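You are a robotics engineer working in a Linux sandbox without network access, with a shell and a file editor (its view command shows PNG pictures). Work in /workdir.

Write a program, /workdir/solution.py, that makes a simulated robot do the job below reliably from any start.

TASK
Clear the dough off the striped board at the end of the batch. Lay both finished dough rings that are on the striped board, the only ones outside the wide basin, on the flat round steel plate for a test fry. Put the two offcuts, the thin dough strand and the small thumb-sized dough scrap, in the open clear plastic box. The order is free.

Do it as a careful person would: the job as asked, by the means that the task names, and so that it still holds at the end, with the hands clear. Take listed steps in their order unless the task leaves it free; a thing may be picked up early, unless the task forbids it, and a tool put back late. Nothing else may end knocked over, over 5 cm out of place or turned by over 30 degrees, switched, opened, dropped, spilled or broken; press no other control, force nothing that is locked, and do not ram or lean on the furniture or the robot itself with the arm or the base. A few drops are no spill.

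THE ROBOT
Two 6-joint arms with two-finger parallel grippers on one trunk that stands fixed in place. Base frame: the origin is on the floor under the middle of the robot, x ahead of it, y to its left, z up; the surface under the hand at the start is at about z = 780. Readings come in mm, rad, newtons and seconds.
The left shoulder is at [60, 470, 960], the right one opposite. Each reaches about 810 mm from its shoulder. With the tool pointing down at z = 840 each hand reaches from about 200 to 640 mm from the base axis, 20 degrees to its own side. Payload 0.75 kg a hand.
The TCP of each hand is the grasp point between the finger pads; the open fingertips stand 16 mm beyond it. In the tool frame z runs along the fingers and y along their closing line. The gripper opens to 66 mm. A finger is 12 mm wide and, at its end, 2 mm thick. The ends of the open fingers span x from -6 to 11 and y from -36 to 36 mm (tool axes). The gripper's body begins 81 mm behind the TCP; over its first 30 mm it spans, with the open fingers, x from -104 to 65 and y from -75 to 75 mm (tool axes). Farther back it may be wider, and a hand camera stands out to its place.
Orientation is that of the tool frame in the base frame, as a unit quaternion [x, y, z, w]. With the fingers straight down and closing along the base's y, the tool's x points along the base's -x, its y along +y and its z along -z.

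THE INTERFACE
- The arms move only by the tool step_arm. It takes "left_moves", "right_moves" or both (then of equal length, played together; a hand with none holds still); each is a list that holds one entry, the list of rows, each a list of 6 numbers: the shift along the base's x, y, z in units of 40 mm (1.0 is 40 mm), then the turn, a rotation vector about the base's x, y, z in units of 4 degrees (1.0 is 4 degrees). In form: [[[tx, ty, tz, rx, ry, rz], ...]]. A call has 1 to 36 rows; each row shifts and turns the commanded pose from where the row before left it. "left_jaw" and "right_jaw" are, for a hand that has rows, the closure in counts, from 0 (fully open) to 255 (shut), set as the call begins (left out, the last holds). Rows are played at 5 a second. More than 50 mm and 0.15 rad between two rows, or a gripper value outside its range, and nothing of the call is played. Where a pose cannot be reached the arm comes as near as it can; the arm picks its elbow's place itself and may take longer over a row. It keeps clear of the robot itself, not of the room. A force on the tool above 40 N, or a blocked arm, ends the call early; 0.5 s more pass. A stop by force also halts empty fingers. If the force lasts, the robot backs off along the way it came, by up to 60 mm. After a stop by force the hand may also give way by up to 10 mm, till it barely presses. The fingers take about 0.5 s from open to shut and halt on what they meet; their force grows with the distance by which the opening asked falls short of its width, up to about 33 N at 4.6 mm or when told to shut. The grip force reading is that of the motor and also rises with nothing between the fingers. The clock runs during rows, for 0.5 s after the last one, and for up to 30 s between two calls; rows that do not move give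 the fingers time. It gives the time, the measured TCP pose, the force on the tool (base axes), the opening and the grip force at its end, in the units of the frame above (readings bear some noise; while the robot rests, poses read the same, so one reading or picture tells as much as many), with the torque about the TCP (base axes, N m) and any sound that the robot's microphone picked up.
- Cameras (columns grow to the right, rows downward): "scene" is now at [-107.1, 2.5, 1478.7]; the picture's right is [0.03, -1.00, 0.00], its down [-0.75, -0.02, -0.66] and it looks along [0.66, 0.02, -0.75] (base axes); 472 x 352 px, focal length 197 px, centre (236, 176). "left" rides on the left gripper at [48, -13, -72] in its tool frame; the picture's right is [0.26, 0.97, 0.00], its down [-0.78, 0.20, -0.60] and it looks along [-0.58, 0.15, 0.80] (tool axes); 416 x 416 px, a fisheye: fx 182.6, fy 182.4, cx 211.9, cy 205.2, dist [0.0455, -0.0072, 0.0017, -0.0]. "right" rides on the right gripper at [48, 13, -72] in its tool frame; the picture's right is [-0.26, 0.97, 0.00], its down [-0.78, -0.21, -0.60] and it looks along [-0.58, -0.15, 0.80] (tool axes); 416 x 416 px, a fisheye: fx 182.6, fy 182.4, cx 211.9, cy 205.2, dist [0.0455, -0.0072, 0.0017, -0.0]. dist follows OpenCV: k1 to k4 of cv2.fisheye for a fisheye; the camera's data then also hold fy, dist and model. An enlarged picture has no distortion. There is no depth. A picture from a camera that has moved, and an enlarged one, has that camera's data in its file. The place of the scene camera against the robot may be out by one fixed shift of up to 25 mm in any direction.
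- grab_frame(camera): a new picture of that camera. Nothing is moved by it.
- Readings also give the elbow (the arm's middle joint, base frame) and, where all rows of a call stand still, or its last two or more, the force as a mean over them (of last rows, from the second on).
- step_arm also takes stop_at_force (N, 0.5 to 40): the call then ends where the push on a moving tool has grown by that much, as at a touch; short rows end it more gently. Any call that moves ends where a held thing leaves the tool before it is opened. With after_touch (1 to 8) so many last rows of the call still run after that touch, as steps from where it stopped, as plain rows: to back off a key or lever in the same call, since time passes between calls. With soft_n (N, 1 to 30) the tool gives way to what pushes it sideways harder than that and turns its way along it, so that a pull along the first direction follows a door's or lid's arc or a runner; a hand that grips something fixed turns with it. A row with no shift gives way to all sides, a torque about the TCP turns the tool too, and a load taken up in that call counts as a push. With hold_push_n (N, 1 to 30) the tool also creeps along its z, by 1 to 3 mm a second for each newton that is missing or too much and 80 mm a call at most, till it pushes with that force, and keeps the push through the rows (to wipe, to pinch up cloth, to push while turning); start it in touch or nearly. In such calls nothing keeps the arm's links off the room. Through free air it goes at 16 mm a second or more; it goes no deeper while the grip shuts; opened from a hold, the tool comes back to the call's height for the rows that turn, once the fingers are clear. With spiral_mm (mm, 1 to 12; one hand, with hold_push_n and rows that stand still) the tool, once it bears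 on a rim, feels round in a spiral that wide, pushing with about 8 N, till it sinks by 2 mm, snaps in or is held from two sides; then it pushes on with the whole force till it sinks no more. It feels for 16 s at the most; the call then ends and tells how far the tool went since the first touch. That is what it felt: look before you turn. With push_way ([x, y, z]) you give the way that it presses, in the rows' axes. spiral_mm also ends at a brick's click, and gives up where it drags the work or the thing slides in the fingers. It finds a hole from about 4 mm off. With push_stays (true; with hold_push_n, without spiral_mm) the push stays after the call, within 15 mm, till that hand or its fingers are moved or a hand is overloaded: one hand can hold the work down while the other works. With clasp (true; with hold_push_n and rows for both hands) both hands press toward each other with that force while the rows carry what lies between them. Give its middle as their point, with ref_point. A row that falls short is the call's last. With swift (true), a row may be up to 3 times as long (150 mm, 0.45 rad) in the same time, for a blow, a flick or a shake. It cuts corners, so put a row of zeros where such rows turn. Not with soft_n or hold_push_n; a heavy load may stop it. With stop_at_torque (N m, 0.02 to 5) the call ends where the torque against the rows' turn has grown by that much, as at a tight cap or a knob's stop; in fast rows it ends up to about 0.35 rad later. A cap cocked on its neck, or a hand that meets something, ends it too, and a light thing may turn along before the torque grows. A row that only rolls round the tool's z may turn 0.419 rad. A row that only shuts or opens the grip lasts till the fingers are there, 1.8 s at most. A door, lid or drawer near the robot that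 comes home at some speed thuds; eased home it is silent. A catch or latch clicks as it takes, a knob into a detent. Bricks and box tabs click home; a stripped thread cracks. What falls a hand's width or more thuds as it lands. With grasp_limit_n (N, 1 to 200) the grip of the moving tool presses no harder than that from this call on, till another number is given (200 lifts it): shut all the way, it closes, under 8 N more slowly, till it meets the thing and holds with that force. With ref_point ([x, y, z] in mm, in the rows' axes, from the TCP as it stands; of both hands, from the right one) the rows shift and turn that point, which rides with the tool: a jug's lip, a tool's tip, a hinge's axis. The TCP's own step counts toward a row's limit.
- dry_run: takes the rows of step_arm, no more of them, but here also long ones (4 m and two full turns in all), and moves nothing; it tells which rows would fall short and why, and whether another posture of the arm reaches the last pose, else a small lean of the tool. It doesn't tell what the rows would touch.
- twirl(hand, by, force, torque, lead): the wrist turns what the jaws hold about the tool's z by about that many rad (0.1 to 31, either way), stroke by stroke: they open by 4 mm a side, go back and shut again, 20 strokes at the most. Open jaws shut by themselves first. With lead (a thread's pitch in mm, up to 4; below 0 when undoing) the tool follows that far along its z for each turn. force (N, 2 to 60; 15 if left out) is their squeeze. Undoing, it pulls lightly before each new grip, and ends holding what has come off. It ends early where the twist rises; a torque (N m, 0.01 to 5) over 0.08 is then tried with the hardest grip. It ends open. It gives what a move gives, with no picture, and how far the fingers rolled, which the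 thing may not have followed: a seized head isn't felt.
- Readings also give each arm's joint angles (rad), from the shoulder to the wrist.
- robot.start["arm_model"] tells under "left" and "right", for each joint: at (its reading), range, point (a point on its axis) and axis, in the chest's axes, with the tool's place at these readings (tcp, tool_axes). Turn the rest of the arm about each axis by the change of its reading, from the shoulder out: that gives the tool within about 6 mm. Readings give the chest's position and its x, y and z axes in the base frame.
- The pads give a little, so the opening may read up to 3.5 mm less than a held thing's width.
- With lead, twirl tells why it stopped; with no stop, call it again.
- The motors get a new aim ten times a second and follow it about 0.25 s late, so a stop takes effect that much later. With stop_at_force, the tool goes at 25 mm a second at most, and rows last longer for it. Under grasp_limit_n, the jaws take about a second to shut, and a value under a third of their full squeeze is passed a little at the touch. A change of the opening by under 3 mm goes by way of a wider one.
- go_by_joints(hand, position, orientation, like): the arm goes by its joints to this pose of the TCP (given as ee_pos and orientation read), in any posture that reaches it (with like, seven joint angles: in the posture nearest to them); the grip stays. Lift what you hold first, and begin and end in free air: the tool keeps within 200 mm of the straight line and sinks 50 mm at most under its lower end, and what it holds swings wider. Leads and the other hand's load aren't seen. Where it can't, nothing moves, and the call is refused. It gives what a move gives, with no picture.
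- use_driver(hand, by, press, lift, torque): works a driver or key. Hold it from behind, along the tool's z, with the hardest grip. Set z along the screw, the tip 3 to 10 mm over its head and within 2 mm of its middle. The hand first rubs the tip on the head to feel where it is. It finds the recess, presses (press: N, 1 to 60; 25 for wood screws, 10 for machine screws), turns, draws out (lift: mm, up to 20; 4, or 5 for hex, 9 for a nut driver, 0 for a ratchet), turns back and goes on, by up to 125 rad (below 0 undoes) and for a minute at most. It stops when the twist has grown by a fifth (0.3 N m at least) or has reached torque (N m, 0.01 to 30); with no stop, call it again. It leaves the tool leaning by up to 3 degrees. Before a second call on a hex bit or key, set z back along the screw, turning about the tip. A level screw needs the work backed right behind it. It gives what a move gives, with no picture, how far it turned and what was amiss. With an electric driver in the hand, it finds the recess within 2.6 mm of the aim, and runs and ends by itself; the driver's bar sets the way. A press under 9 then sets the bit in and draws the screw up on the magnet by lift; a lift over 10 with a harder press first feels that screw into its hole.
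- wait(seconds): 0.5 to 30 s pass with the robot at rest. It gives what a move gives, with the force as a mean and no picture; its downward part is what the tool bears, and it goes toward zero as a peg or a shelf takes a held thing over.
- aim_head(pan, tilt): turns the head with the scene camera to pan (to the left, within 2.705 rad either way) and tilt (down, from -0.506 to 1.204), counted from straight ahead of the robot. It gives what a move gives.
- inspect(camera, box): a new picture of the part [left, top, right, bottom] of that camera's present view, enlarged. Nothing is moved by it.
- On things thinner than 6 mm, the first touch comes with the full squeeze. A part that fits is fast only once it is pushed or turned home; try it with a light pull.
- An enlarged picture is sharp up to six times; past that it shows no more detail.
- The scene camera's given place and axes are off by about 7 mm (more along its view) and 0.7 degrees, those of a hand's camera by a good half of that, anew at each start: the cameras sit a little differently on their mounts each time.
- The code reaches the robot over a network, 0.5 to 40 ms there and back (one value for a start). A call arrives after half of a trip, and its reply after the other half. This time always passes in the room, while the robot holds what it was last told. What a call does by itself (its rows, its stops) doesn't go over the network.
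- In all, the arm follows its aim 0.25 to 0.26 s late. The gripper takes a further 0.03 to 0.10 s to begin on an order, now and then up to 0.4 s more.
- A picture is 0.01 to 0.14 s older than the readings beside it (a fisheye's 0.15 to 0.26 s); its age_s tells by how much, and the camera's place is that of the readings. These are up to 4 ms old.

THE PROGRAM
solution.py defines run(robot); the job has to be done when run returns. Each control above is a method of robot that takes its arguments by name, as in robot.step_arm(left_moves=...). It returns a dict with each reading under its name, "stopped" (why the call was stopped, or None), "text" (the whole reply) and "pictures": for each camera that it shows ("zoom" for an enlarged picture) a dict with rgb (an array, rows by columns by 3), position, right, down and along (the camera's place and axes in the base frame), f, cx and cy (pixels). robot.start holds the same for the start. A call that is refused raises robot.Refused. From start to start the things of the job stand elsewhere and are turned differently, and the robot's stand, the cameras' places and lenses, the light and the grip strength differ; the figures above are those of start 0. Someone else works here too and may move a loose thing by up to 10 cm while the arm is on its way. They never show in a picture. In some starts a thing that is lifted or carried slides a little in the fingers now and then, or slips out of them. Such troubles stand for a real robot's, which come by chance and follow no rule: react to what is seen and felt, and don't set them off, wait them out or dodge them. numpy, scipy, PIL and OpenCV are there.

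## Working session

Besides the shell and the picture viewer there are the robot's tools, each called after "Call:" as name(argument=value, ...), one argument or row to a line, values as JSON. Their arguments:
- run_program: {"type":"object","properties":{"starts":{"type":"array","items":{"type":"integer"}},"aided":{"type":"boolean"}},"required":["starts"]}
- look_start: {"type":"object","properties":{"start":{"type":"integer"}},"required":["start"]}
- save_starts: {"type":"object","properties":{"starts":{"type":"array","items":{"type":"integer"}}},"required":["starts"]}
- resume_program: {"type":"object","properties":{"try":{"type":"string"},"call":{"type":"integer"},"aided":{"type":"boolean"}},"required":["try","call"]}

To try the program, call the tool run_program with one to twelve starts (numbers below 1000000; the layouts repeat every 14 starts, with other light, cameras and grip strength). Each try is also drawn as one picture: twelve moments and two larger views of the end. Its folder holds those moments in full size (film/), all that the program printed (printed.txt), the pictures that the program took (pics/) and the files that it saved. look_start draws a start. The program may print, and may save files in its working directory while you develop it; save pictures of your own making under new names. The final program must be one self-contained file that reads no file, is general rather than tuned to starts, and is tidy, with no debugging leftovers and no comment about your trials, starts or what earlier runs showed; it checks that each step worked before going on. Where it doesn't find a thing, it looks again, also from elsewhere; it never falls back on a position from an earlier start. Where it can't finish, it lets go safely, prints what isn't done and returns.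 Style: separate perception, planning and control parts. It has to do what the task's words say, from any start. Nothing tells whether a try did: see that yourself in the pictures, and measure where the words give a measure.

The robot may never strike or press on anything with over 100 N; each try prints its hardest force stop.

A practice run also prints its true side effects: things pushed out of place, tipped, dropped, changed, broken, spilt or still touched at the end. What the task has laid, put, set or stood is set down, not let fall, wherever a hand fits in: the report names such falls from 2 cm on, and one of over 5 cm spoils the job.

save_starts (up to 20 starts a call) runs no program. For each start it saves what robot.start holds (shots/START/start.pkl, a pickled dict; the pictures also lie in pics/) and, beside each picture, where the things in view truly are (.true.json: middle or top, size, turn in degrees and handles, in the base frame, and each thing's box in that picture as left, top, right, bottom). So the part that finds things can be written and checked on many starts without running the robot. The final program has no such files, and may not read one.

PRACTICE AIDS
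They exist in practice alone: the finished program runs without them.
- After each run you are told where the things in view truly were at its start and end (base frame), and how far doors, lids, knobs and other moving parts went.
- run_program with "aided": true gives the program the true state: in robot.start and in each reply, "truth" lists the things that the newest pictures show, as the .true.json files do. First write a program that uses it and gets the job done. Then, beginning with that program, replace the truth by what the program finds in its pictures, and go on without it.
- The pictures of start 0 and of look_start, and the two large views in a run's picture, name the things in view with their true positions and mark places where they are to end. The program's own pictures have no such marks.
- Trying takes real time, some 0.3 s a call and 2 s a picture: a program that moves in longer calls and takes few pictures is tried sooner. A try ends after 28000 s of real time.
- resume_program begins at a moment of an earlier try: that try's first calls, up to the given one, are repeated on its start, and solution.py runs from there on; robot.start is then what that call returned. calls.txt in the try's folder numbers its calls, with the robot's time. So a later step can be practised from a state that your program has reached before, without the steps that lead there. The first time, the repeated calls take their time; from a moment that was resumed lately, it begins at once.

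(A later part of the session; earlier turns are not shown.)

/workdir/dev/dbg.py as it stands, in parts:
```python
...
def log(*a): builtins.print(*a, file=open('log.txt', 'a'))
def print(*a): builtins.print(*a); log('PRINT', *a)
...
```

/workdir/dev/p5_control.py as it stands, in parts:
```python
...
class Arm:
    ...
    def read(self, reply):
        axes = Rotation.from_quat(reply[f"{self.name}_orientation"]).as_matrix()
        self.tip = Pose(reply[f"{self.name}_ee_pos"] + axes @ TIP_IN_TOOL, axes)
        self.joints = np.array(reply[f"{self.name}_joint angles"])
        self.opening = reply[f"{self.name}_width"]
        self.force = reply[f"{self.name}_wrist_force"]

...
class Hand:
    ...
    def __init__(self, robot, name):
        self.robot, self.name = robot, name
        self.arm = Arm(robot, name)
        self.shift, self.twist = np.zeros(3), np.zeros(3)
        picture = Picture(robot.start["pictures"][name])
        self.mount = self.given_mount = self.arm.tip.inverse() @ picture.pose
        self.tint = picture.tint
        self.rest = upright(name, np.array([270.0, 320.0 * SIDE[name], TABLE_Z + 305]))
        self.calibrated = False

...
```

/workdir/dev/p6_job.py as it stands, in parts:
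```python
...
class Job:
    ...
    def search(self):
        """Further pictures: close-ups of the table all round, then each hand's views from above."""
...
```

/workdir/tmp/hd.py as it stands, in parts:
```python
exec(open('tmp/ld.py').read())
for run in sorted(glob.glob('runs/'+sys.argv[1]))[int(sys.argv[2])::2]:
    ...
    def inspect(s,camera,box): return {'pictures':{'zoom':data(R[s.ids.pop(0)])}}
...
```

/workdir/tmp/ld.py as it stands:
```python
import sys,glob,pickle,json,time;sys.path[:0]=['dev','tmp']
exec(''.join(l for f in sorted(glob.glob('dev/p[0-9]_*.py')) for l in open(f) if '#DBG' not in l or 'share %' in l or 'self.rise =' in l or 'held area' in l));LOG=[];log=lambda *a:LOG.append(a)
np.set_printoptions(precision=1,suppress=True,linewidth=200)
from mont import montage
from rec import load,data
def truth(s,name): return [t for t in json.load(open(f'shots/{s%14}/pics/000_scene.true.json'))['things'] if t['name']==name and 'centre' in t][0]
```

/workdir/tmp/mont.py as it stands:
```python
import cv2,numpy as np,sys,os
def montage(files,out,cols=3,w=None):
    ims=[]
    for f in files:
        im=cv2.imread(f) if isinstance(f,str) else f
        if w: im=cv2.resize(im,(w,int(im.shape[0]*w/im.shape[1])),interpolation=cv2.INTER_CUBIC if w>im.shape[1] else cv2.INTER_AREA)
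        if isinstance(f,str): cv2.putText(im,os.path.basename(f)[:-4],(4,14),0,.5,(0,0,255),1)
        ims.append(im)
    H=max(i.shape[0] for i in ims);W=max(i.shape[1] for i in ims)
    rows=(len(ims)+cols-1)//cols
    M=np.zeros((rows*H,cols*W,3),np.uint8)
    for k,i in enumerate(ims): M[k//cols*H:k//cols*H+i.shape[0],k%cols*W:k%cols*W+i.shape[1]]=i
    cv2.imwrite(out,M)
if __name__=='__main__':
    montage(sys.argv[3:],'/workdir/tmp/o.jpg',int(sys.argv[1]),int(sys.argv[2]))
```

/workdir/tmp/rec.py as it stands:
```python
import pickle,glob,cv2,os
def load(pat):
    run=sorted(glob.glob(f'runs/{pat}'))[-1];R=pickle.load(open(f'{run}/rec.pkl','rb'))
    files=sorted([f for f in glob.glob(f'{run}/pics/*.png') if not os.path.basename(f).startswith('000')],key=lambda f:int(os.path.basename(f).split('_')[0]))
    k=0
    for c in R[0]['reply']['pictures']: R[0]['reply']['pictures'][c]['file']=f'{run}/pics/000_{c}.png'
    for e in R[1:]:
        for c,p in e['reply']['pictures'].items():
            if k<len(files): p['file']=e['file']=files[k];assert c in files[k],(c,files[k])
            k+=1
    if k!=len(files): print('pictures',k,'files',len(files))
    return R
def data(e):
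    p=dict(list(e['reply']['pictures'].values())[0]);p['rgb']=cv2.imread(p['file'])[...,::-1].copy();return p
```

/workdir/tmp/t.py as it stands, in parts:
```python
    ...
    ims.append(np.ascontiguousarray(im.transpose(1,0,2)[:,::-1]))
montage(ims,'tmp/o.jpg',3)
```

```bash
cd /workdir && awk '/===== ring/{n++} n==1' runs/024_start257/log.txt | sed -n 18,60p | cut -c1-200; echo; awk '/===== scrap/{n++} n>=1' runs/024_start257/log.txt | grep -v 'share\|  pic\|score' | cut -c1-200 | head -130
```

```text
  share 0.97 124
locate [540.9  53.6 812.7] shift [-19.9  -0.6  -0.3] twist [-2.1  0.1 -1.3] level -0.3
seen [ 0.5 -0.5  0. ] width 22.8 362
  mv l 2 [561.7  53.3 804.3] err [-0.6 -0.  -0.2] [0.1 0.3 0.1] sl [1.1 0. ] F [-19.2, 18.1, 1.1] w 40.0
  mv l 1 [561.1  53.3 802.1] err [-0.4  0.  -2.3] [-0.1 -0.2 -0.3] sl [1.1 0.4] F [7.4, -5.8, 3.2] w 40.0
  touch 1.6 0.0
  mv l 1 [560.7  53.3 797.8] err [ 0.2 -0.5  1.3] [-0.  0. -0.] sl [1.1 0.5] F [6.4, -5.3, 5.3] w 40.0
  touch 0.9 1.3
  mv l 1 [560.9  52.8 797.1] err [ 0.5 -0.9  2. ] [-0.2 -0.3 -0. ] sl [1.1 0.5] F [7.7, -5.7, 6.7] w 39.9
  touch 0.9 3.3
  mv l 1 [561.4  52.  797.2] err [ 0.4 -0.4  2. ] [-0.1 -0.1 -0.1] sl [1.1 0.5] F [6.6, -5.4, 7.9] w 39.9
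  touch 0.9 5.3
at grasp [-0.  -1.8  0.9] width 22.8
  mv l 1 [561.7  51.6 800.5] err [-1.8  2.3 -1.2] [0.6 0.6 0.1] sl [0.6 0.2] F [-9.9, 10.0, -2.0] w 40.1
  lift 0.1
  jaws 7 18.3 18.2 [539.8  53.2 800.5] [-13.5, 12.0, -1.3]
  mv l 4 [559.7  53.8 831.3] err [ 3.9 -2.7 -0. ] [-0.1 -0.4 -0.1] sl [-1.1 -0.5] F [-1.1, 1.9, -8.8] w 18.2
  pic 35 ['zoom'] hold
held area 0.0
  mv l 5 [561.7  53.3 807.3] err [-3.   2.7 -2.3] [-0.   0.4  0.3] sl [1.1 0.5] F [6.8, -6.6, 2.9] w 18.2
  jaws 200 36.2 36.2 [539.4  56.1 803.1] [6.9, -7.9, 3.4]
  mv l 3 [559.3  56.7 820. ] err [ 3.4 -2.5  4.1] [ 0.  -0.4  0. ] sl [-1.1 -0.5] F [-0.7, 0.6, -8.9] w 36.2
  pic 39 ['zoom'] hold
held area 0.0
  mv l 3 [562.7  54.2 841. ] err [-0.4  0.5  0.2] [-0.1  0.  -0. ] sl [-1.1 -0.5] F [0.2, -0.6, -8.2] w 36.2
  pic 41 ['zoom'] hold
held area 0.0
  mv l 4 [562.3  54.6 880. ] err [ 1.  -0.7 -0.1] [-0.   0.   0.2] sl [-1.1 -0.5] F [-1.2, 0.5, -8.6] w 36.2
PRINT Setback: the ring is not in the fingers
  mv l 2 [563.3  53.9 911.3] err [ 0.4 -1.1 -1. ] [ 0.1  0.  -0.4] sl [-1.1 -0.5] F [2.9, -2.3, -8.1] w 36.2
  mv l 25 [ 270.  320. 1085.] err [-0.8  0.9 16.8] [-1.5 -1.3  0.1] sl [-1.1  0.5] F [8.5, -8.5, 6.1] w 36.2
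  pic 45 ['scene'] 
  pic 46 ['zoom'] 
  share 0.95 110
  plate score 0.90
  box score 0.87
TABLE [517.3 -65.3] [377.4 214.6] [ 340.8 -206.5] 88 rise -9.3
  pic 47 ['zoom'] 
  pic 48 ['zoom'] 
VIEWS [[('ring', 'board', 281, 1, [540, 53]), ('strand', 'board', 517, 1, [518, -94]), ('scrap', 'board', 739, 1, [474, -175]), ('ring', 'board', 280, 1, [459, 54])], [('ring', 'board', 159, 0, [540, 

===== scrap right [ 473.9 -174.9  796. ] yaw 55 lean 0 w 27.7
  mv r 19 [ 495.8 -162.1  914.4] err [ 0.8 -1.3 -7.6] [-0.6  1.1 -0.1] sl [ 1.1 -0.5] F [-21.0, -15.0, -3.9] w 45.1
locate [ 472.9 -169.6  906.8] shift [-23.7  -6.2  -0. ] twist [ 4.  -0.1 -0.6] level 1.0
  mv r 4 [ 497.6 -168.7  860. ] err [-2.7 -1.4 -3.8] [-0.1  0.3  0.2] sl [1.1 0.5] F [3.3, 3.4, 4.5] w 45.1
locate [ 472.3 -176.8  857.2] shift [-22.7  -6.7   1. ] twist [ 4.2 -0.1 -1.1] level 0.4
seen [ 1.  -0.2  0. ] width 23.9 686
  mv r 2 [ 497.6 -168.4  834. ] err [ 0.1 -0.   0.8] [-0.2 -0.   0. ] sl [1.1 0.5] F [-3.8, -4.4, 3.7] w 41.1
locate [ 474.5 -175.2  836.3] shift [-23.1  -6.8   1.4] twist [ 4.1 -0.3 -1.3] level -0.3
seen [ 0.1 -0.2  0. ] width 23.3 711
  mv r 1 [ 498.1 -168.5  823.6] err [-0.3  0.2  1.2] [-0.1 -0.3  0.3] sl [1.1 0.5] F [1.9, 2.7, 5.3] w 41.1
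locate [ 474.6 -175.9  825.2] shift [-23.2  -7.6   0.5] twist [ 4.1 -0.1 -1.4] level -0.2
seen [-0.1  0.3  0. ] width 22.9 729
  mv r 5 [ 498.1 -167.3  801.5] err [ 0.7 -0.5  0.3] [-0.   0.2 -0.1] sl [1.1 0.5] F [2.9, 3.1, 5.7] w 41.1
  mv r 1 [ 498.8 -167.8  799.8] err [-0.5 -0.1  0.5] [0. 0. 0.] sl [1.1 0.5] F [2.4, 1.3, 5.2] w 41.1
  touch 4.8 0.5
  mv r 1 [ 498.3 -167.9  798.3] err [-0.2 -0.2 -1.2] [-0.1  0.1 -0.2] sl [1.1 0.5] F [-1.7, 0.0, 5.6] w 41.1
  touch 1.6 0.0
  mv r 1 [ 498.1 -168.2  795.1] err [0.5 0.  0.9] [ 0.1 -0.1  0. ] sl [1.1 0.5] F [1.7, 0.8, 6.7] w 41.1
  touch 0.5 0.9
  mv r 1 [ 498.6 -168.1  794. ] err [0.1 0.  1.9] [ 0. -0.  0.] sl [1.1 0.5] F [3.3, 3.8, 10.7] w 41.3
  touch 0.4 2.8
at grasp [ 0.7 -0.8  0.4] width 22.9
  mv r 1 [ 498.8 -168.1  797.2] err [-2.  -1.1 -1.1] [-0.3  0.5 -0. ] sl [0.6 0.2] F [-9.6, -6.3, -0.2] w 41.1
  lift 0.2
  mv r 1 [ 496.8 -169.2  797.4] err [ 0.5  0.3 -1.2] [ 0.1 -0.1 -0.1] sl [ 0. -0.] F [4.6, 3.0, -1.5] w 41.1
  lift 0.3
  mv r 1 [ 497.3 -168.9  797.5] err [2.  1.1 3.2] [ 0.1 -0.1  0.1] sl [-0.5 -0.3] F [0.0, -0.3, -4.5] w 41.1
  lift 4.8
  jaws 7 17.2 20.3 [ 476.5 -174.9  802.3] [1.6, 2.0, -2.8]
  jaws 7 17.2 17.4 [ 476.5 -174.9  802.5] [8.6, 6.3, -0.2]
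  mv r 7 [ 499.8 -167.4  864.5] err [ 1.4  0.3 -4.2] [-0.1  0.2 -0.1] sl [-1.1 -0.5] F [-0.4, 1.0, -8.5] w 17.4
held area 7.75
  mv r 12 [ 364.5 -183.1  864.5] err [-1.3 -0.6  6.4] [-2.6 -1.2  0.3] sl [-1.1  0.5] F [12.5, 13.2, -2.4] w 17.4
held area 0.0
held area 0.0
PRINT Setback: the scrap is not in the fingers
  mv r 3 [ 363.2 -183.7  910.5] err [1.7 1.4 1. ] [-0.1 -0.2 -0.3] sl [-1.1 -0.5] F [1.9, 1.3, -9.1] w 17.4
  mv r 14 [ 270. -320. 1085.] err [-0.9  0.1  5.1] [ 1.5  0.5 -0.1] sl [-1.1 -0.5] F [1.5, 2.5, -8.0] w 17.4
TABLE [517.3 -65.3] [376.7 215. ] [ 340.7 -206.6] 89 rise -9.3
VIEWS [[('scrap', 'board', 758, 1, [476, -177]), ('strand', 'box', 353, 1, [344, -214])], [('ring', 'plate', 293, 1, [418, 215]), ('ring', 'plate', 308, 1, [361, 230])], [('scrap', 'board', 771, 1, [4
===== scrap right [ 476.3 -178.4  796. ] yaw 25 lean 0 w 31.1
  mv r 19 [ 499.5 -170.8  910.5] err [-1.   0.5 -9. ] [-1.   1.4  0.2] sl [ 1.1 -0.5] F [-20.8, -14.5, -3.8] w 48.4
locate [ 474.7 -176.9  901.9] shift [-23.8  -6.5   0.4] twist [ 4.6 -0.1 -0.7] level 0.3
  mv r 4 [ 500.1 -171.9  859.6] err [-1.8 -1.2 -3. ] [ 0.1  0.1 -0.1] sl [1.1 0.5] F [3.3, 2.7, 5.2] w 48.4
locate [ 474.9 -179.6  857.4] shift [-23.4  -6.6   0.8] twist [ 4.4 -0.  -1.3] level -0.1
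seen [0.4 0.7 0. ] width 30.7 664
  mv r 2 [ 500.1 -171.1  834.2] err [ 0.6 -0.2  1.2] [ 0.  -0.2  0. ] sl [1.1 0.5] F [2.1, 2.8, 5.6] w 48.4
locate [ 477.3 -178.2  836.6] shift [-23.3  -6.8   1.2] twist [ 4.5 -0.1 -1.4] level -0.0
seen [-0.1  0.3  0. ] width 30.5 682
  mv r 1 [ 499.8 -170.6  823.8] err [-1.  -1.6 -2.2] [-0.1  0.3 -0. ] sl [1.1 0.5] F [-12.5, -8.3, 0.1] w 48.4
locate [ 475.6 -179.2  822.6] shift [-23.3  -7.    1. ] twist [ 4.3 -0.2 -1.5] level -0.2
seen [ 0.  -0.2  0. ] width 31.1 717
  mv r 5 [ 499.8 -170.6  801. ] err [0.4 1.1 2.6] [-0.1 -0.  -0.1] sl [1.1 0.5] F [2.8, 1.4, 6.4] w 48.4
  mv r 1 [ 500.2 -169.5  801.6] err [-0.3  0.1 -0.1] [ 0.  -0.1  0. ] sl [1.1 0.5] F [3.5, 1.5, 4.6] w 48.4
  touch 6.5 0.0
  mv r 1 [ 499.9 -169.3  799.5] err [0.4 0.3 0.2] [ 0.1 -0.1  0. ] sl [1.1 0.5] F [2.7, 0.8, 5.2] w 48.4
  touch 4.7 0.2
  mv r 1 [ 500.4 -169.   797.7] err [-0.5 -0.2  0.3] [ 0.  0. -0.] sl [1.1 0.5] F [3.8, 1.9, 4.5] w 48.4
  touch 3.0 0.5
  mv r 1 [ 499.9 -169.2  796. ] err [-0.1 -0.2  0.2] [-0.1  0.1 -0. ] sl [1.1 0.5] F [1.5, 0.6, 7.5] w 48.3
  touch 1.2 0.7
  mv r 1 [ 499.7 -169.4  794.2] err [0.  0.1 1.9] [ 0.1 -0.1  0. ] sl [1.1 0.5] F [1.1, 0.5, 10.4] w 48.2
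  touch 1.1 2.6
at grasp [0.  1.3 1.1] width 31.1
  mv r 1 [ 499.9 -169.3  797.4] err [-1.  -0.8 -1.1] [-0.2  0.4 -0. ] sl [0.6 0.2] F [-7.4, -5.8, -0.3] w 48.4
  lift 0.2
  mv r 1 [ 498.8 -170.1  797.6] err [0.6 0.8 1. ] [ 0.  -0.  -0.1] sl [ 0. -0.] F [-10.0, -8.0, -2.2] w 48.4
  lift 2.5
  jaws 7 23.3 21.9 [ 476.2 -175.7  800.1] [-0.5, 0.4, -0.9]
  jaws 7 23.3 23.2 [ 476.3 -175.6  800.3] [0.6, -0.4, -0.2]
  mv r 7 [ 499.6 -168.6  864. ] err [ 2.8  0.7 -2. ] [-0.  -0.4 -0.4] sl [-1.1 -0.5] F [1.5, 0.5, -7.9] w 23.1
held area 2.0
  mv r 8 [ 499.8 -170.6  817. ] err [-2.4 -1.4  1.9] [0.1 0.3 0.2] sl [1.1 0.5] F [2.3, 2.1, 5.6] w 23.1
  jaws 200 41.1 41.1 [ 473.7 -180.4  818. ] [-5.5, -2.5, 3.9]
  mv r 3 [ 496.9 -173.4  833.9] err [2.9 1.4 0.1] [ 0.2 -0.2 -0.2] sl [-1.1 -0.5] F [0.3, -0.1, -7.7] w 41.1
held area 0.0
  mv r 4 [ 499.9 -172.1  854.9] err [-0.1 -0.4  0.1] [-0.1 -0.   0.1] sl [-1.1 -0.5] F [-0.1, 0.0, -8.3] w 41.1
held area 0.0
  mv r 4 [ 499.8 -172.5  893.9] err [ 1.6  0.7 -0.5] [-0.1 -0.  -0.1] sl [-1.1 -0.5] F [0.9, 0.4, -8.7] w 41.1
PRINT Setback: the scrap is not in the fingers
  mv r 1 [ 501.4 -171.9  910. ] err [-0.2 -0.3  0.5] [ 0.  -0.1  0. ] sl [-1.1 -0.5] F [0.6, -0.4, -7.9] w 41.1
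  mv r 19 [ 270. -320. 1085.] err [-1.5  0.7 10.3] [ 1.  -0.5  0.1] sl [-1.1  0.5] F [10.8, 7.7, 5.4] w 41.1
TABLE [517.5 -65.4] [376.8 215. ] [ 340.9 -206.6] 88 rise -9.2
VIEWS [[('scrap', 'board', 704, 1, [477, -176]), ('strand', 'box', 350, 1, [344, -214])], [('ring', 'plate', 294, 1, [418, 215]), ('ring', 'plate', 308, 1, [362, 230])], [('scrap', 'board', 713, 1, [4
===== scrap right [ 477.4 -176.5  796. ] yaw -5 lean 0 w 27.6
  mv r 19 [ 500.6 -169.5  910. ] err [-0.2  0.1 -9.1] [-0.6  0.8  0.3] sl [ 1.1 -0.5] F [-20.7, -13.8, -3.1] w 44.1
locate [ 476.9 -175.1  902.1] shift [-23.5  -5.6   1.2] twist [ 4.4  0.3 -0.6] level -0.8
  mv r 4 [ 500.9 -170.8  858.8] err [-1.5 -0.1 -1.7] [-0.3  0.4 -0.2] sl [1.1 0.5] F [2.3, 2.0, 5.4] w 44.1
locate [ 475.8 -177.1  858.3] shift [-23.5  -6.2   1.2] twist [ 4.1  0.  -1.3] level -0.4
seen [ 0.2 -0.1  0. ] width 28.8 656
  mv r 2 [ 501.  -170.4  833.8] err [-0.3 -1.2  0.3] [-0.  -0.4  0.2] sl [1.1 0.5] F [2.2, 2.0, 5.1] w 46.1
locate [ 477.5 -178.1  834.9] shift [-23.3  -6.5   0.8] twist [ 4.   0.1 -1.7] level -0.2
seen [ 0.2 -0.3  0. ] width 29.0 680
  mv r 1 [ 501.  -170.4  824.2] err [-0.2 -0.1  0.1] [-0.1 -0.  -0.2] sl [1.1 0.5] F [3.2, 2.2, 6.7] w 46.1
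locate [ 477.3 -177.4  825.2] shift [-23.4  -6.8   0.9] twist [ 3.9  0.2 -1.7] level -0.2
seen [-0.1 -0.1  0. ] width 29.0 688
  mv r 5 [ 501.  -170.1  801.1] err [ 0.5 -0.5  0.4] [ 0.4 -0.1 -0.2] sl [1.1 0.5] F [2.3, 1.9, 5.7] w 46.1
  mv r 1 [ 501.5 -170.6  799.5] err [-0.3 -0.2 -1. ] [0.  0.1 0.1] sl [1.1 0.5] F [-1.7, -1.2, 4.5] w 46.1
  touch 3.4 0.0
  mv r 1 [ 501.2 -170.8  796.5] err [0.3 0.4 1.2] [ 0.1 -0.1  0. ] sl [1.1 0.5] F [1.9, 1.9, 6.3] w 46.1
  touch 2.6 1.2
  mv r 1 [ 501.5 -170.4  795.7] err [-0.  -0.4  0.4] [ 0.   0.1 -0. ] sl [1.1 0.5] F [1.2, 2.0, 8.9] w 46.3
  touch 1.0 1.6
  mv r 1 [ 501.5 -170.8  794.1] err [0.1 0.  1.9] [-0. -0. -0.] sl [1.1 0.5] F [0.2, 0.6, 11.2] w 46.4
  touch 0.9 3.5
at grasp [ 0.6 -0.7  0.9] width 29.0
  mv r 1 [ 501.6 -170.8  797.3] err [-2.  -1.5 -1.1] [-0.6  0.5 -0. ] sl [0.6 0.2] F [-9.8, -7.3, -0.3] w 46.1
  lift 0.2
  mv r 1 [ 499.6 -172.2  797.5] err [1.3 0.8 0.9] [ 0.1 -0.  -0.1] sl [ 0. -0.] F [5.9, 4.0, -1.0] w 46.1
  lift 2.4
  jaws 7 21.8 21.9 [ 478.5 -177.5  801.5] [-1.1, -0.6, -0.4]
  mv r 7 [ 501.9 -170.7  864.1] err [ 1.4  0.5 -3. ] [-0.1 -0.1  0.2] sl [-1.1 -0.5] F [1.3, 0.4, -8.9] w 21.9
held area 214.0
  mv r 12 [ 364.8 -183.8  864.1] err [-0.5  1.6  5.8] [ 0.5 -0.1 -0.3] sl [-1.1  0.5] F [12.9, 11.4, -2.8] w 21.9
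held area 203.5
again [ 1.5 -1.2  0. ] 1.796040319929024
  mv r 7 [ 364.8 -183.8  803.1] err [-2.2 -0.4  0.6] [0.4 0.  0.2] sl [1.1 0.5] F [1.2, 2.3, 5.8] w 21.9
  mv r 3 [ 364.8 -183.8  792.1] err [ 2.7 -0.1  0.6] [-0.3 -0.2 -0.2] sl [ 1.1 -0.5] F [-9.4, -8.7, 4.9] w 21.9
  jaws 200 39.9 39.9 [ 345.  -189.2  793.3] [-4.4, -3.4, 4.7]
  mv r 3 [ 368.4 -182.4  807.7] err [-0.2 -1.3  0.4] [0. 0. 0.] sl [-1.1 -0.5] F [0.0, 0.9, -9.5] w 39.9
held area 38.25
  jaws 200 53.9 53.9 [ 345.6 -190.1  809.8] [0.4, 1.6, -9.3]
held area 34.0
  mv r 4 [ 369.  -183.2  828.7] err [-0.4 -0.6 -0.5] [-0.1  0.  -0. ] sl [-1.1 -0.5] F [0.1, 0.3, -10.0] w 53.9
held area 0.0
  mv r 4 [ 368.6 -183.9  867.7] err [ 0.6  0.2 -0. ] [ 0.  -0.  -0.1] sl [-1.1 -0.5] F [0.4, 0.7, -9.4] w 53.9
  mv r 3 [ 369.2 -183.7  910.1] err [ 0.4 -0.1 -0.7] [0. 0. 0.] sl [-1.1 -0.5] F [0.4, 0.9, -9.0] w 53.9
  mv r 14 [ 270. -320. 1085.] err [-1.7  1.7  5.5] [1.  0.5 0.2] sl [-1.1 -0.5] F [1.2, 2.7, -7.3] w 53.9
TABLE [517.3 -65.3] [376.6 215. ] [ 340.7 -206.4] 88 rise -9.3
VIEWS [[('scrap', 'box', 663, 1, [344, -191]), ('ring', 'box', 177, 1, [341, -225])], [('ring', 'plate', 292, 1, [418, 215]), ('ring', 'plate', 306, 1, [361, 230])], [('scrap', 'box', 673, 1, [344, -1
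```

```bash
cd /workdir && ls runs | tr '\n' ' '; cat tmp/jaw.py; cat > tmp/gs.py <<'EOF'
import glob,sys,re,numpy as np
num=lambda s:[float(x) for x in re.findall(r'-?\d+\.?\d*',s)]
for pat in sys.argv[2:]:
  for run in sorted(glob.glob('runs/'+pat)):
    try: L=open(run+'/log.txt').read()
    except: continue
    for part in L.split('===== ')[1:]:
        ls=part.split('\n');kind=ls[0].split()[0]
        if kind not in sys.argv[1]: continue
        lean=float(re.search(r'lean (-?\d+)',ls[0]).group(1))
        ag=[l for l in ls if l.startswith('at grasp')]
        if not ag: continue
        a=num(ag[0]);i=ls.index(ag[0]);J=[]
        for l in ls[i:]:
            if l.startswith('  jaws'): J.append(num(l))
            if l.startswith('held'): break
        held=[num(l)[0] for l in ls[i:] if l.startswith('held')][:2]
        if not J: continue
        touch=796+a[2]+5.1*abs(np.sin(np.radians(lean)))
        print(run[5:],kind,'lean %2d w %.1f off %.1f %.1f'%(lean,a[3],a[0],a[1]),'rise %.1f'%(J[-1][5]-touch),'cmd',J[0][1],[j[2] for j in J],held,'FAIL' if 'Setback' in part else '','STUCK'*part.count('STUCK'))
EOF
python tmp/gs.py scrap '02*'; python tmp/gs.py ring '02[2-4]*'
```

```text
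002_start1 003_start1 003_start11 004_start0 004_start2 005_start10 005_start13 005_start5 005_start7 006_start11 007_start11 008_start1 008_start2 008_start5 009_start1 010_start0 010_start1 010_start11 011_start11 012_start11 013_start11 014_start11 014_start2 014_start3 014_start4 014_start5 014_start6 020_start10 020_start12 020_start218 020_start221 020_start257 020_start266 020_start6 020_start8 021_start218 022_start218 023_start300 023_start301 023_start302 023_start303 023_start304 023_start305 023_start306 023_start307 023_start308 023_start309 024_start218 024_start257 024_start301 024_start306 024_start308 024_start309 import sys,glob,pickle
for run in sorted(glob.glob('runs/'+sys.argv[1])):
    R=pickle.load(open(run+'/rec.pkl','rb'))
    for part in open(run+'/log.txt').read().split('===== ')[1:]:
        kind,h=part.split()[:2]
        if kind not in sys.argv[2:]: continue
        ids=[int(l.split()[1]) for l in part.split('\n') if l.startswith('  pic')]
        hs=[i for i in ids if R[i]['tag']=='hold']
        if not hs: continue
        j=[i for i in range(hs[0]) if h+'_jaw' in R[i]['kw']][-1]
        print(run[5:],kind,j,'cmd %.1f'%(66*(1-R[j]['kw'][h+'_jaw']/255)),[(e['reply'][h+'_width'],e['reply'][h+'_finger_force'])+(('S',) if e['reply']['stopped'] else ()) for e in R[j-1:j+6] if e['name']=='step_arm'],'FAIL' if 'not in the' in part else '')
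020_start10 scrap lean  0 w 22.2 off -0.2 1.6 rise -793.4 cmd 17.1 [447.0] [373.25, 364.75]  
020_start12 scrap lean  0 w 22.9 off -0.2 -0.1 rise -794.3 cmd 17.3 [442.5] [329.75, 328.5]  
020_start218 scrap lean  0 w 22.4 off 1.8 -0.3 rise -799.9 cmd 19.4 [447.0] [0.75, 0.75] FAIL 
020_start218 scrap lean  0 w 23.0 off 2.1 -1.3 rise -800.2 cmd 16.2 [447.0] [23.75, 0.0] FAIL 
020_start218 scrap lean  0 w 24.5 off 0.0 -0.9 rise -804.9 cmd 18.3 [448.3] [281.25, 283.0]  
020_start221 scrap lean  0 w 21.3 off -0.7 0.2 rise -794.8 cmd 16.0 [506.0] [362.0, 377.5]  STUCKSTUCKSTUCK
020_start257 scrap lean  0 w 23.4 off 0.0 -0.6 rise -809.1 cmd 16.6 [473.3] [28.75, 0.0] FAIL 
020_start257 scrap lean  0 w 20.2 off -0.1 -0.9 rise -802.0 cmd 17.3 [479.5] [4.25, 4.0] FAIL 
020_start257 scrap lean  0 w 28.8 off -1.2 0.6 rise -794.1 cmd 22.0 [479.4] [287.5, 288.0]  
020_start266 scrap lean  0 w 28.6 off 0.7 -0.5 rise -803.6 cmd 21.6 [479.1] [333.75, 327.75]  STUCK
020_start6 scrap lean  0 w 23.1 off -0.4 -1.0 rise -791.9 cmd 18.4 [454.0] [357.5, 378.0]  STUCK
020_start8 scrap lean  0 w 22.0 off 0.7 0.9 rise -804.8 cmd 16.8 [442.5] [380.0, 365.5]  
023_start300 scrap lean  0 w 20.9 off -2.6 1.1 rise 5.7 cmd 15.7 [15.7] [303.25, 283.75]  
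023_start301 scrap lean  0 w 22.0 off 1.0 -0.6 rise 5.6 cmd 16.5 [16.1] [313.25, 320.25]  
023_start302 scrap lean  0 w 21.8 off -0.5 -1.6 rise 4.8 cmd 16.3 [14.5, 16.5] [290.0, 300.5]  
023_start303 scrap lean  0 w 21.6 off -2.2 1.0 rise 4.3 cmd 16.2 [16.1] [310.5, 315.25]  
023_start304 scrap lean  0 w 20.6 off -0.5 1.7 rise 4.1 cmd 15.5 [15.5] [342.75, 352.25]  
023_start305 scrap lean  0 w 21.0 off 1.3 -0.2 rise 6.8 cmd 15.7 [15.5] [311.75, 321.0]  
023_start306 scrap lean  0 w 21.7 off 0.0 -0.1 rise 8.3 cmd 16.3 [16.2] [262.75, 253.5]  
023_start307 scrap lean  0 w 24.1 off 1.0 -0.1 rise 6.4 cmd 18.1 [20.1, 23.1, 18.3] [272.0, 274.25]  
023_start308 scrap lean  0 w 28.3 off -1.0 -1.9 rise 7.4 cmd 21.2 [21.2] [231.25, 225.75]  
023_start309 scrap lean  0 w 21.2 off 0.6 -0.9 rise 1.8 cmd 15.9 [15.5] [353.5, 346.75]  
024_start218 scrap lean  0 w 25.5 off -2.3 -0.2 rise 3.3 cmd 19.1 [19.4] [320.25, 310.25]  
024_start257 scrap lean  0 w 22.9 off 0.7 -0.8 rise 6.1 cmd 17.2 [20.3, 17.4] [7.75, 0.0] FAIL 
024_start257 scrap lean  0 w 31.1 off 0.0 1.3 rise 3.2 cmd 23.3 [21.9, 23.2] [2.0, 0.0] FAIL 
024_start257 scrap lean  0 w 29.0 off 0.6 -0.7 rise 4.6 cmd 21.8 [21.9] [214.0, 203.5]  
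024_start301 scrap lean  0 w 22.4 off -0.9 -0.4 rise 4.2 cmd 16.8 [17.9, 16.9] [307.75, 309.25]  
024_start306 scrap lean  0 w 21.9 off -0.2 -2.9 rise 3.9 cmd 16.4 [16.2] [310.5, 293.25]  
024_start308 scrap lean  0 w 28.1 off -0.9 -0.6 rise 3.8 cmd 21.1 [23.2, 22.1, 21.2] [299.75, 291.75]  
024_start309 scrap lean  0 w 21.1 off 1.7 -0.5 rise 7.0 cmd 15.8 [15.1] [325.5, 317.0]  
023_start300 ring lean  8 w 22.4 off -3.7 2.2 rise 0.2 cmd 17.9 [17.8] [185.25, 166.25]  
023_start300 ring lean  0 w 24.9 off -0.9 -1.3 rise -0.2 cmd 19.9 [20.2] [161.75, 139.0]  
023_start301 ring lean 10 w 22.2 off 2.5 0.7 rise -0.1 cmd 17.8 [17.7] [167.75, 147.0]  
023_start301 ring lean  0 w 24.7 off 0.6 0.1 rise 0.0 cmd 19.7 [19.9] [21.75, 0.0] FAIL 
023_start301 ring lean  0 w 27.5 off -0.2 -1.1 rise -0.3 cmd 22.0 [22.4] [156.75, 133.75]  
023_start302 ring lean 10 w 22.9 off 0.2 1.7 rise -0.2 cmd 18.3 [18.3] [174.25, 160.25]  
023_start302 ring lean  0 w 25.4 off 0.4 1.6 rise 0.1 cmd 20.3 [19.7] [179.0, 161.25]  
023_start303 ring lean 12 w 22.6 off 0.4 -1.5 rise -0.3 cmd 18.1 [18.2] [155.25, 143.5]  
023_start303 ring lean  0 w 25.5 off 0.1 0.8 rise -0.1 cmd 20.4 [21.4] [155.75, 130.0]  
023_start304 ring lean  5 w 21.5 off -1.9 1.8 rise 0.2 cmd 17.2 [17.3] [183.5, 173.5]  
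023_start304 ring lean  0 w 24.5 off 0.4 1.4 rise -0.4 cmd 19.6 [20.1] [163.0, 147.25]  
023_start305 ring lean 28 w 21.8 off 1.0 1.4 rise 0.5 cmd 17.5 [16.9] [127.75, 114.5]  
023_start305 ring lean 15 w 24.7 off -1.2 0.2 rise -0.2 cmd 19.7 [17.8, 19.9] [84.75, 79.0]  
023_start306 ring lean  9 w 22.6 off 0.1 -0.2 rise 0.2 cmd 18.1 [18.5] [156.5, 138.75]  
023_start306 ring lean  0 w 24.4 off -0.6 1.0 rise -0.2 cmd 19.5 [19.9] [33.5, 0.0] FAIL 
023_start306 ring lean  0 w 26.2 off 1.4 0.5 rise -0.2 cmd 20.9 [18.5, 21.3] [40.5, 0.0] FAIL 
023_start306 ring lean  0 w 26.5 off -1.6 1.8 rise 0.0 cmd 21.2 [22.1] [144.75, 148.0]  
023_start307 ring lean 25 w 22.7 off 1.6 0.4 rise 0.0 cmd 18.2 [17.7] [126.0, 103.5]  
023_start307 ring lean 15 w 25.3 off 0.3 -2.2 rise -0.2 cmd 20.2 [20.1] [135.0, 117.75]  
023_start308 ring lean 24 w 23.2 off 2.1 2.1 rise 0.0 cmd 18.6 [18.0] [129.25, 124.0]  
023_start308 ring lean 18 w 23.6 off -0.3 -1.7 rise -0.2 cmd 18.9 [19.1] [154.5, 144.0]  
023_start309 ring lean  7 w 23.0 off -1.3 2.4 rise -0.2 cmd 18.4 [18.7] [33.25, 0.0] FAIL 
023_start309 ring lean  8 w 21.7 off 0.3 1.5 rise -0.2 cmd 17.4 [17.3] [24.5, 0.0] FAIL 
023_start309 ring lean 14 w 24.1 off -2.0 1.0 rise -0.6 cmd 19.3 [23.4, 23.0, 20.2] [4.75, 4.75] FAIL 
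023_start309 ring lean  8 w 23.8 off -0.1 1.2 rise -0.0 cmd 19.0 [19.8] [30.5, 0.0] FAIL 
023_start309 ring lean  7 w 21.8 off 0.9 -0.5 rise 0.1 cmd 17.4 [19.1, 18.7, 17.6] [24.5, 0.0] FAIL 
023_start309 ring lean 14 w 23.1 off 0.5 1.2 rise -0.1 cmd 18.5 [17.6] [0.0, 0.0] FAIL 
023_start309 ring lean  7 w 22.7 off -1.6 2.1 rise -0.1 cmd 18.2 [18.7] [30.5, 26.5]  
023_start309 ring lean  0 w 25.4 off -1.1 -0.5 rise -0.2 cmd 20.3 [20.9] [40.5, 0.0] FAIL 
023_start309 ring lean  0 w 25.0 off -1.1 0.1 rise -0.3 cmd 20.0 [20.2] [33.5, 4.25] FAIL 
024_start218 ring lean 14 w 22.3 off -0.5 -1.3 rise 0.1 cmd 17.9 [17.7] [195.25, 172.25]  
024_start218 ring lean  0 w 24.7 off -0.9 -0.6 rise 0.7 cmd 19.8 [19.4] [179.5, 164.5]  
024_start257 ring lean 18 w 22.8 off -0.0 -1.8 rise 2.0 cmd 18.3 [18.2] [0.0, 0.0] FAIL 
024_start257 ring lean 25 w 21.4 off -0.9 2.3 rise -0.4 cmd 17.1 [16.9] [164.25, 130.5]  
024_start257 ring lean  6 w 25.4 off 0.5 0.4 rise 1.2 cmd 20.3 [20.4] [160.25, 138.0]  
024_start301 ring lean 11 w 22.6 off 2.4 1.8 rise 1.9 cmd 18.0 [17.9] [154.0, 133.25]  
024_start301 ring lean  0 w 24.8 off 1.3 1.0 rise 0.0 cmd 19.8 [19.8] [182.75, 154.5]  
024_start306 ring lean 10 w 22.7 off -0.3 -0.7 rise 0.6 cmd 18.1 [18.2] [162.25, 148.25]  
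024_start306 ring lean  0 w 24.8 off -0.8 0.7 rise 1.0 cmd 19.8 [25.5, 19.9] [207.5, 185.25]  
024_start308 ring lean 25 w 22.9 off 1.3 0.6 rise -0.4 cmd 18.3 [18.2] [134.0, 132.5]  
024_start308 ring lean 19 w 23.0 off 0.8 -1.1 rise 0.1 cmd 18.4 [18.2] [155.25, 141.25]  
024_start309 ring lean  8 w 22.7 off 0.7 -3.1 rise 0.5 cmd 18.1 [18.0] [156.0, 141.0]  
024_start309 ring lean  0 w 25.2 off -1.5 0.1 rise 1.8 cmd 20.2 [20.2] [177.0, 153.5]  
```

```bash
cd /workdir && sed -n '186,200p' runs/024_start257/calls.txt | cut -c1-200; python - <<'EOF'
exec(open('tmp/ld.py').read())
R=load('024_start257')
ims=[]
for i in list(range(178,260)):
    if R[i].get('file') and (R[i]['tag']=='hold' or 'right' in R[i]['reply']['pictures']):
        im=cv2.imread(R[i]['file'])
        if R[i]['tag']!='hold': im=cv2.resize(im[90:290,115:315],(416,416))
        cv2.putText(im,f"{i}",(4,28),0,1,(0,0,255),2);ims.append(im)
montage(ims,'tmp/o.jpg',6,240)
EOF
```

```text
186 210.6 s step_arm
187 211.3 s step_arm
188 212.0 s step_arm
189 212.7 s step_arm
190 213.4 s step_arm
191 214.3 s step_arm
192 217.8 s step_arm
193 219.1 s step_arm
194 221.2 s step_arm
195 221.2 s inspect
196 224.4 s step_arm
197 224.4 s inspect
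198 224.4 s inspect
199 225.7 s step_arm
200 229.2 s step_arm
```

View /workdir/tmp/o.jpg

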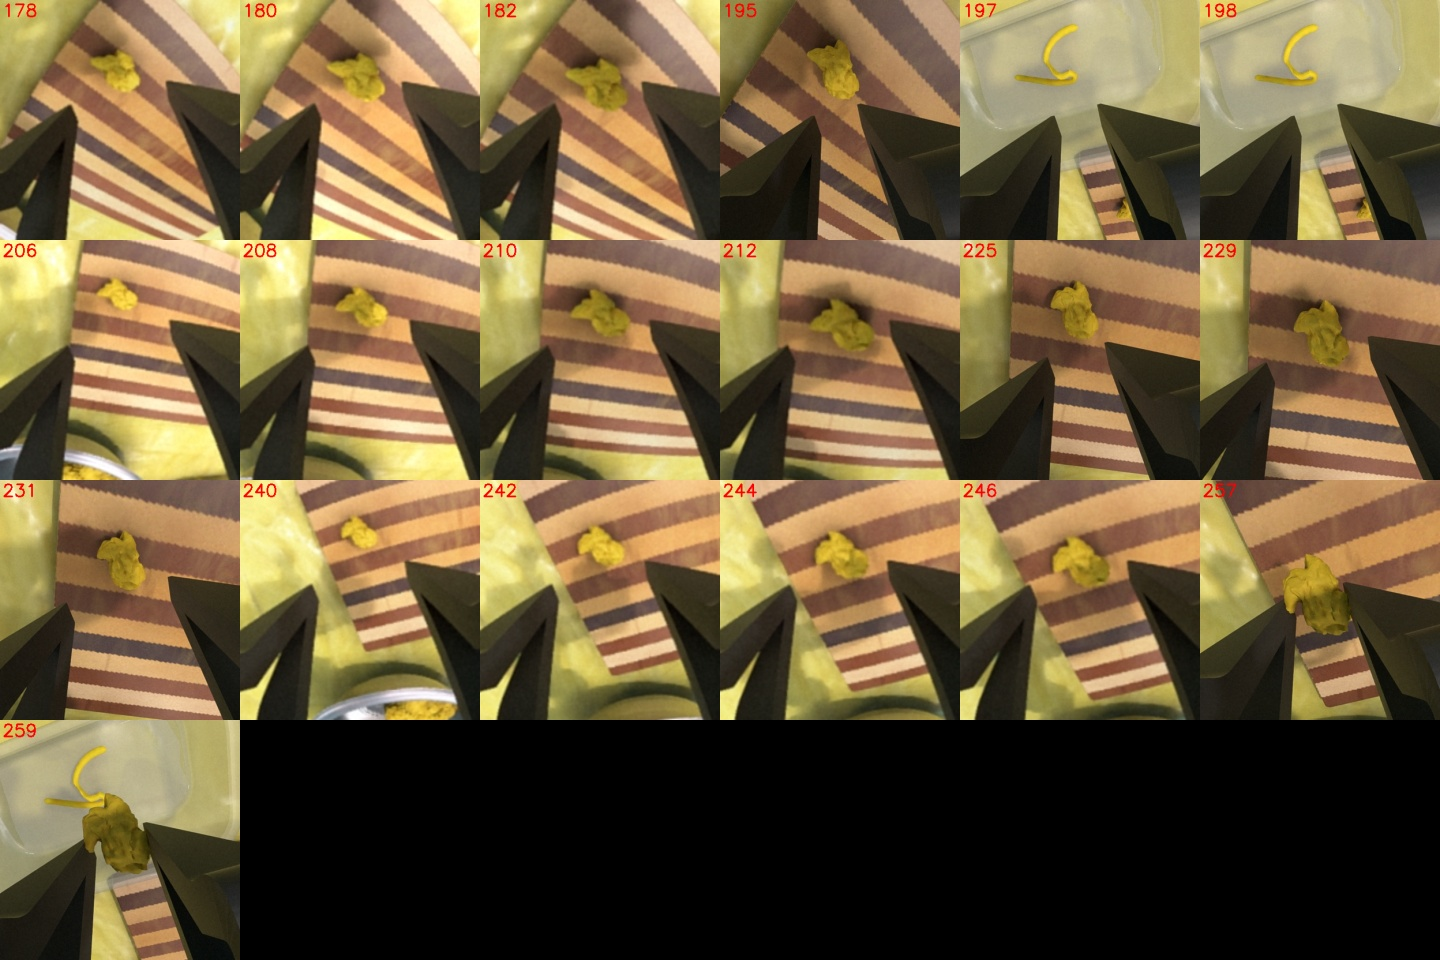

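```bash
cd /workdir && cat > tmp/exp.py <<'EOF'
import numpy as np, cv2
def run(robot):
    S=[0.]*6; ims=[]
    def go(rows,w=None,**k):
        if w is not None: k['right_jaw']=int(round(255*(1-w/66)))
        r=robot.step_arm(right_moves=[rows],**k); print(r['right_ee_pos'],r['right_width'],r['right_finger_force'],r['stopped']); return r
    def see(t):
        r=robot.inspect(camera='right',box=[140,105,290,255]); im=np.ascontiguousarray(r['pictures']['zoom']['rgb'][...,::-1]); cv2.putText(im,t,(4,28),0,1,(0,0,255),2); ims.append(cv2.resize(im,(240,240)))
        for q in r.get('truth') or []:
            if 'scrap' in q['name']: print('   ',t,q.get('centre'),q.get('size'),q.get('top_z'))
    see('open')
    for i in range(3):
        r=go([S]*4,__W__,grasp_limit_n=7)
        if abs(r['right_width']-__W__)<1: break
    see('shut')
    go([[0,0,.25,0,0,0]]*2+[S]); see('up')
    go([[.6,0,0,0,0,0],[-.6,0,0,0,0,0],[0,0,.6,0,0,0],[0,0,-.6,0,0,0]]*3+[S]); see('shaken')
    robot.wait(seconds=20); see('waited')
    go([[0,0,-.2,0,0,0]]*3+[S]); go([S]*4,36,grasp_limit_n=200); go([[0,0,.25,0,0,0]]*4+[S]); see('left')
    cv2.imwrite('exp.jpg',np.hstack(ims))
EOF
sed 's/__W__/13/g' tmp/exp.py > solution.py
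```

```text
(no output)
```

Call:
resume_program(
  try="024_start257",
  call=191,
  aided=true,
)

```text
start 257: the program ran to its end; ended at 247 s after 13 calls; force stops 0; side effects: none; picture: runs/025_start257/film.png
truly, at the start (base frame, mm): steel plate top [400.0, 220.0, 784.0], turned -90.0 degrees; dough ring middle [480.0, 60.0, 798.0]; dough strand middle [541.0, -90.0, 798.0]; food box middle [362.0, -204.0, 810.0], turned -89.0 degrees; dough scrap middle [498.0, -171.0, 804.0]; steel plate middle [400.0, 220.0, 792.0], turned -90.0 degrees; striped board middle [540.0, -57.0, 788.0], turned -90.0 degrees
truly, at the end (base frame, mm): steel plate top [399.0, 220.0, 784.0], turned -90.0 degrees; dough ring middle [439.0, 220.0, 786.0]; dough strand middle [358.0, -205.0, 786.0]; food box middle [362.0, -204.0, 810.0], turned -89.0 degrees; dough scrap middle [467.0, -166.0, 804.0]; striped board middle [540.0, -57.0, 788.0], turned -90.0 degrees; dough lump middle [780.0, -162.0, 812.0]; steel mixing bowl middle [785.0, -202.0, 821.0], turned -90.0 degrees; lid middle [400.0, -520.0, 798.0], turned -90.0 degrees; steel plate middle [399.0, 220.0, 792.0], turned -90.0 degrees; pail lid middle [600.0, 470.0, 1048.0], turned -90.0 degrees; pail handle middle [536.0, 552.0, 982.0], turned to -0.0 degrees (shut 0.0, open 200.0); white pail middle [600.0, 470.0, 916.0], turned -90.0 degrees
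truly, parts that move: pail handle turns from 0 (shut) to 200 (open) degrees: -0 at the start, -0 to -0 on the way, -0 at the end
    open [498.0, -171.0, 804.0] None 813.0
[500.4, -164.5, 817.6] 13.6 1.7 stopped in row 4 (right hand): the held thing left the tool; the commanded pose is now the measured one
    shut [499.0, -172.0, 805.0] None 816.0
[497.9, -166.6, 824.0] 12.7 0.0 None
    up [495.0, -175.0, 806.0] None 817.0
[501.6, -165.2, 832.9] 12.7 0.0 None
    shaken [481.0, -167.0, 804.0] None 814.0
    waited [481.0, -167.0, 804.0] None 814.0
[502.9, -162.4, 823.0] 12.7 0.1 None
[502.6, -162.8, 821.5] 35.6 0.0 None
[497.2, -167.2, 835.7] 35.7 0.0 None
    left [467.0, -166.0, 804.0] None 814.0
```

View /workdir/runs/025_start257/exp.jpg

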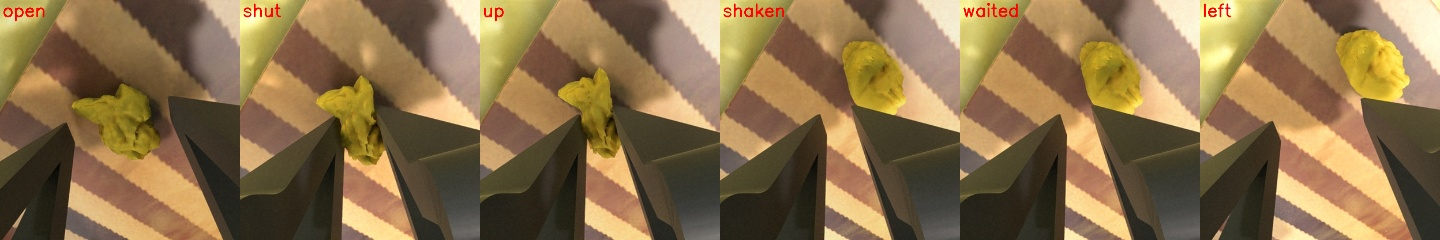

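```bash
cd /workdir && sed -i 's/go(\[\[0,0,.25,0,0,0\]\]\*2+\[S\]); see/go([[0,0,.25,0,0,0]]*3+[S]); see/; s/\[\[0,0,-.2,0,0,0\]\]\*3/[[0,0,-.22,0,0,0]]*3/' tmp/exp.py && sed 's/__W__/17.2/g' tmp/exp.py > solution.py
```

```text
(no output)
```

Call:
resume_program(
  try="024_start257",
  call=189,
  aided=true,
)

```text
start 257: the program ran to its end; ended at 245 s after 13 calls; force stops 0; side effects: none; picture: runs/026_start257/film.png
truly, at the start (base frame, mm): steel plate top [400.0, 220.0, 784.0], turned -90.0 degrees; dough ring middle [480.0, 60.0, 798.0]; dough strand middle [541.0, -90.0, 798.0]; food box middle [362.0, -204.0, 810.0], turned -89.0 degrees; dough scrap middle [498.0, -171.0, 804.0]; steel plate middle [400.0, 220.0, 792.0], turned -90.0 degrees; striped board middle [540.0, -57.0, 788.0], turned -90.0 degrees
truly, at the end (base frame, mm): steel plate top [399.0, 220.0, 784.0], turned -90.0 degrees; dough ring middle [439.0, 220.0, 786.0]; dough strand middle [358.0, -205.0, 786.0]; food box middle [362.0, -204.0, 810.0], turned -89.0 degrees; dough scrap middle [500.0, -167.0, 805.0]; striped board middle [540.0, -57.0, 788.0], turned -90.0 degrees; dough lump middle [780.0, -162.0, 812.0]; steel mixing bowl middle [785.0, -202.0, 821.0], turned -90.0 degrees; lid middle [400.0, -520.0, 798.0], turned -90.0 degrees; steel plate middle [399.0, 220.0, 792.0], turned -90.0 degrees; pail lid middle [600.0, 470.0, 1048.0], turned -90.0 degrees; pail handle middle [536.0, 552.0, 982.0], turned to -0.0 degrees (shut 0.0, open 200.0); white pail middle [600.0, 470.0, 916.0], turned -90.0 degrees
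truly, parts that move: pail handle turns from 0 (shut) to 200 (open) degrees: -0 at the start, -0 to -0 on the way, -0 at the end
    open [498.0, -171.0, 804.0] None 813.0
[498.1, -167.0, 811.8] 17.0 0.9 None
    shut [499.0, -171.0, 804.0] None 814.0
[494.8, -169.4, 822.3] 17.1 1.1 None
    up [495.0, -173.0, 815.0] None 823.0
[498.6, -168.6, 834.4] 17.1 0.7 None
    shaken [499.0, -172.0, 827.0] None 836.0
    waited [498.0, -171.0, 828.0] None 837.0
[500.4, -165.4, 824.2] 17.1 0.9 None
[500.6, -166.1, 822.6] 36.1 0.2 None
[495.9, -170.1, 835.8] 36.1 0.1 None
    left [500.0, -167.0, 805.0] None 814.0
```

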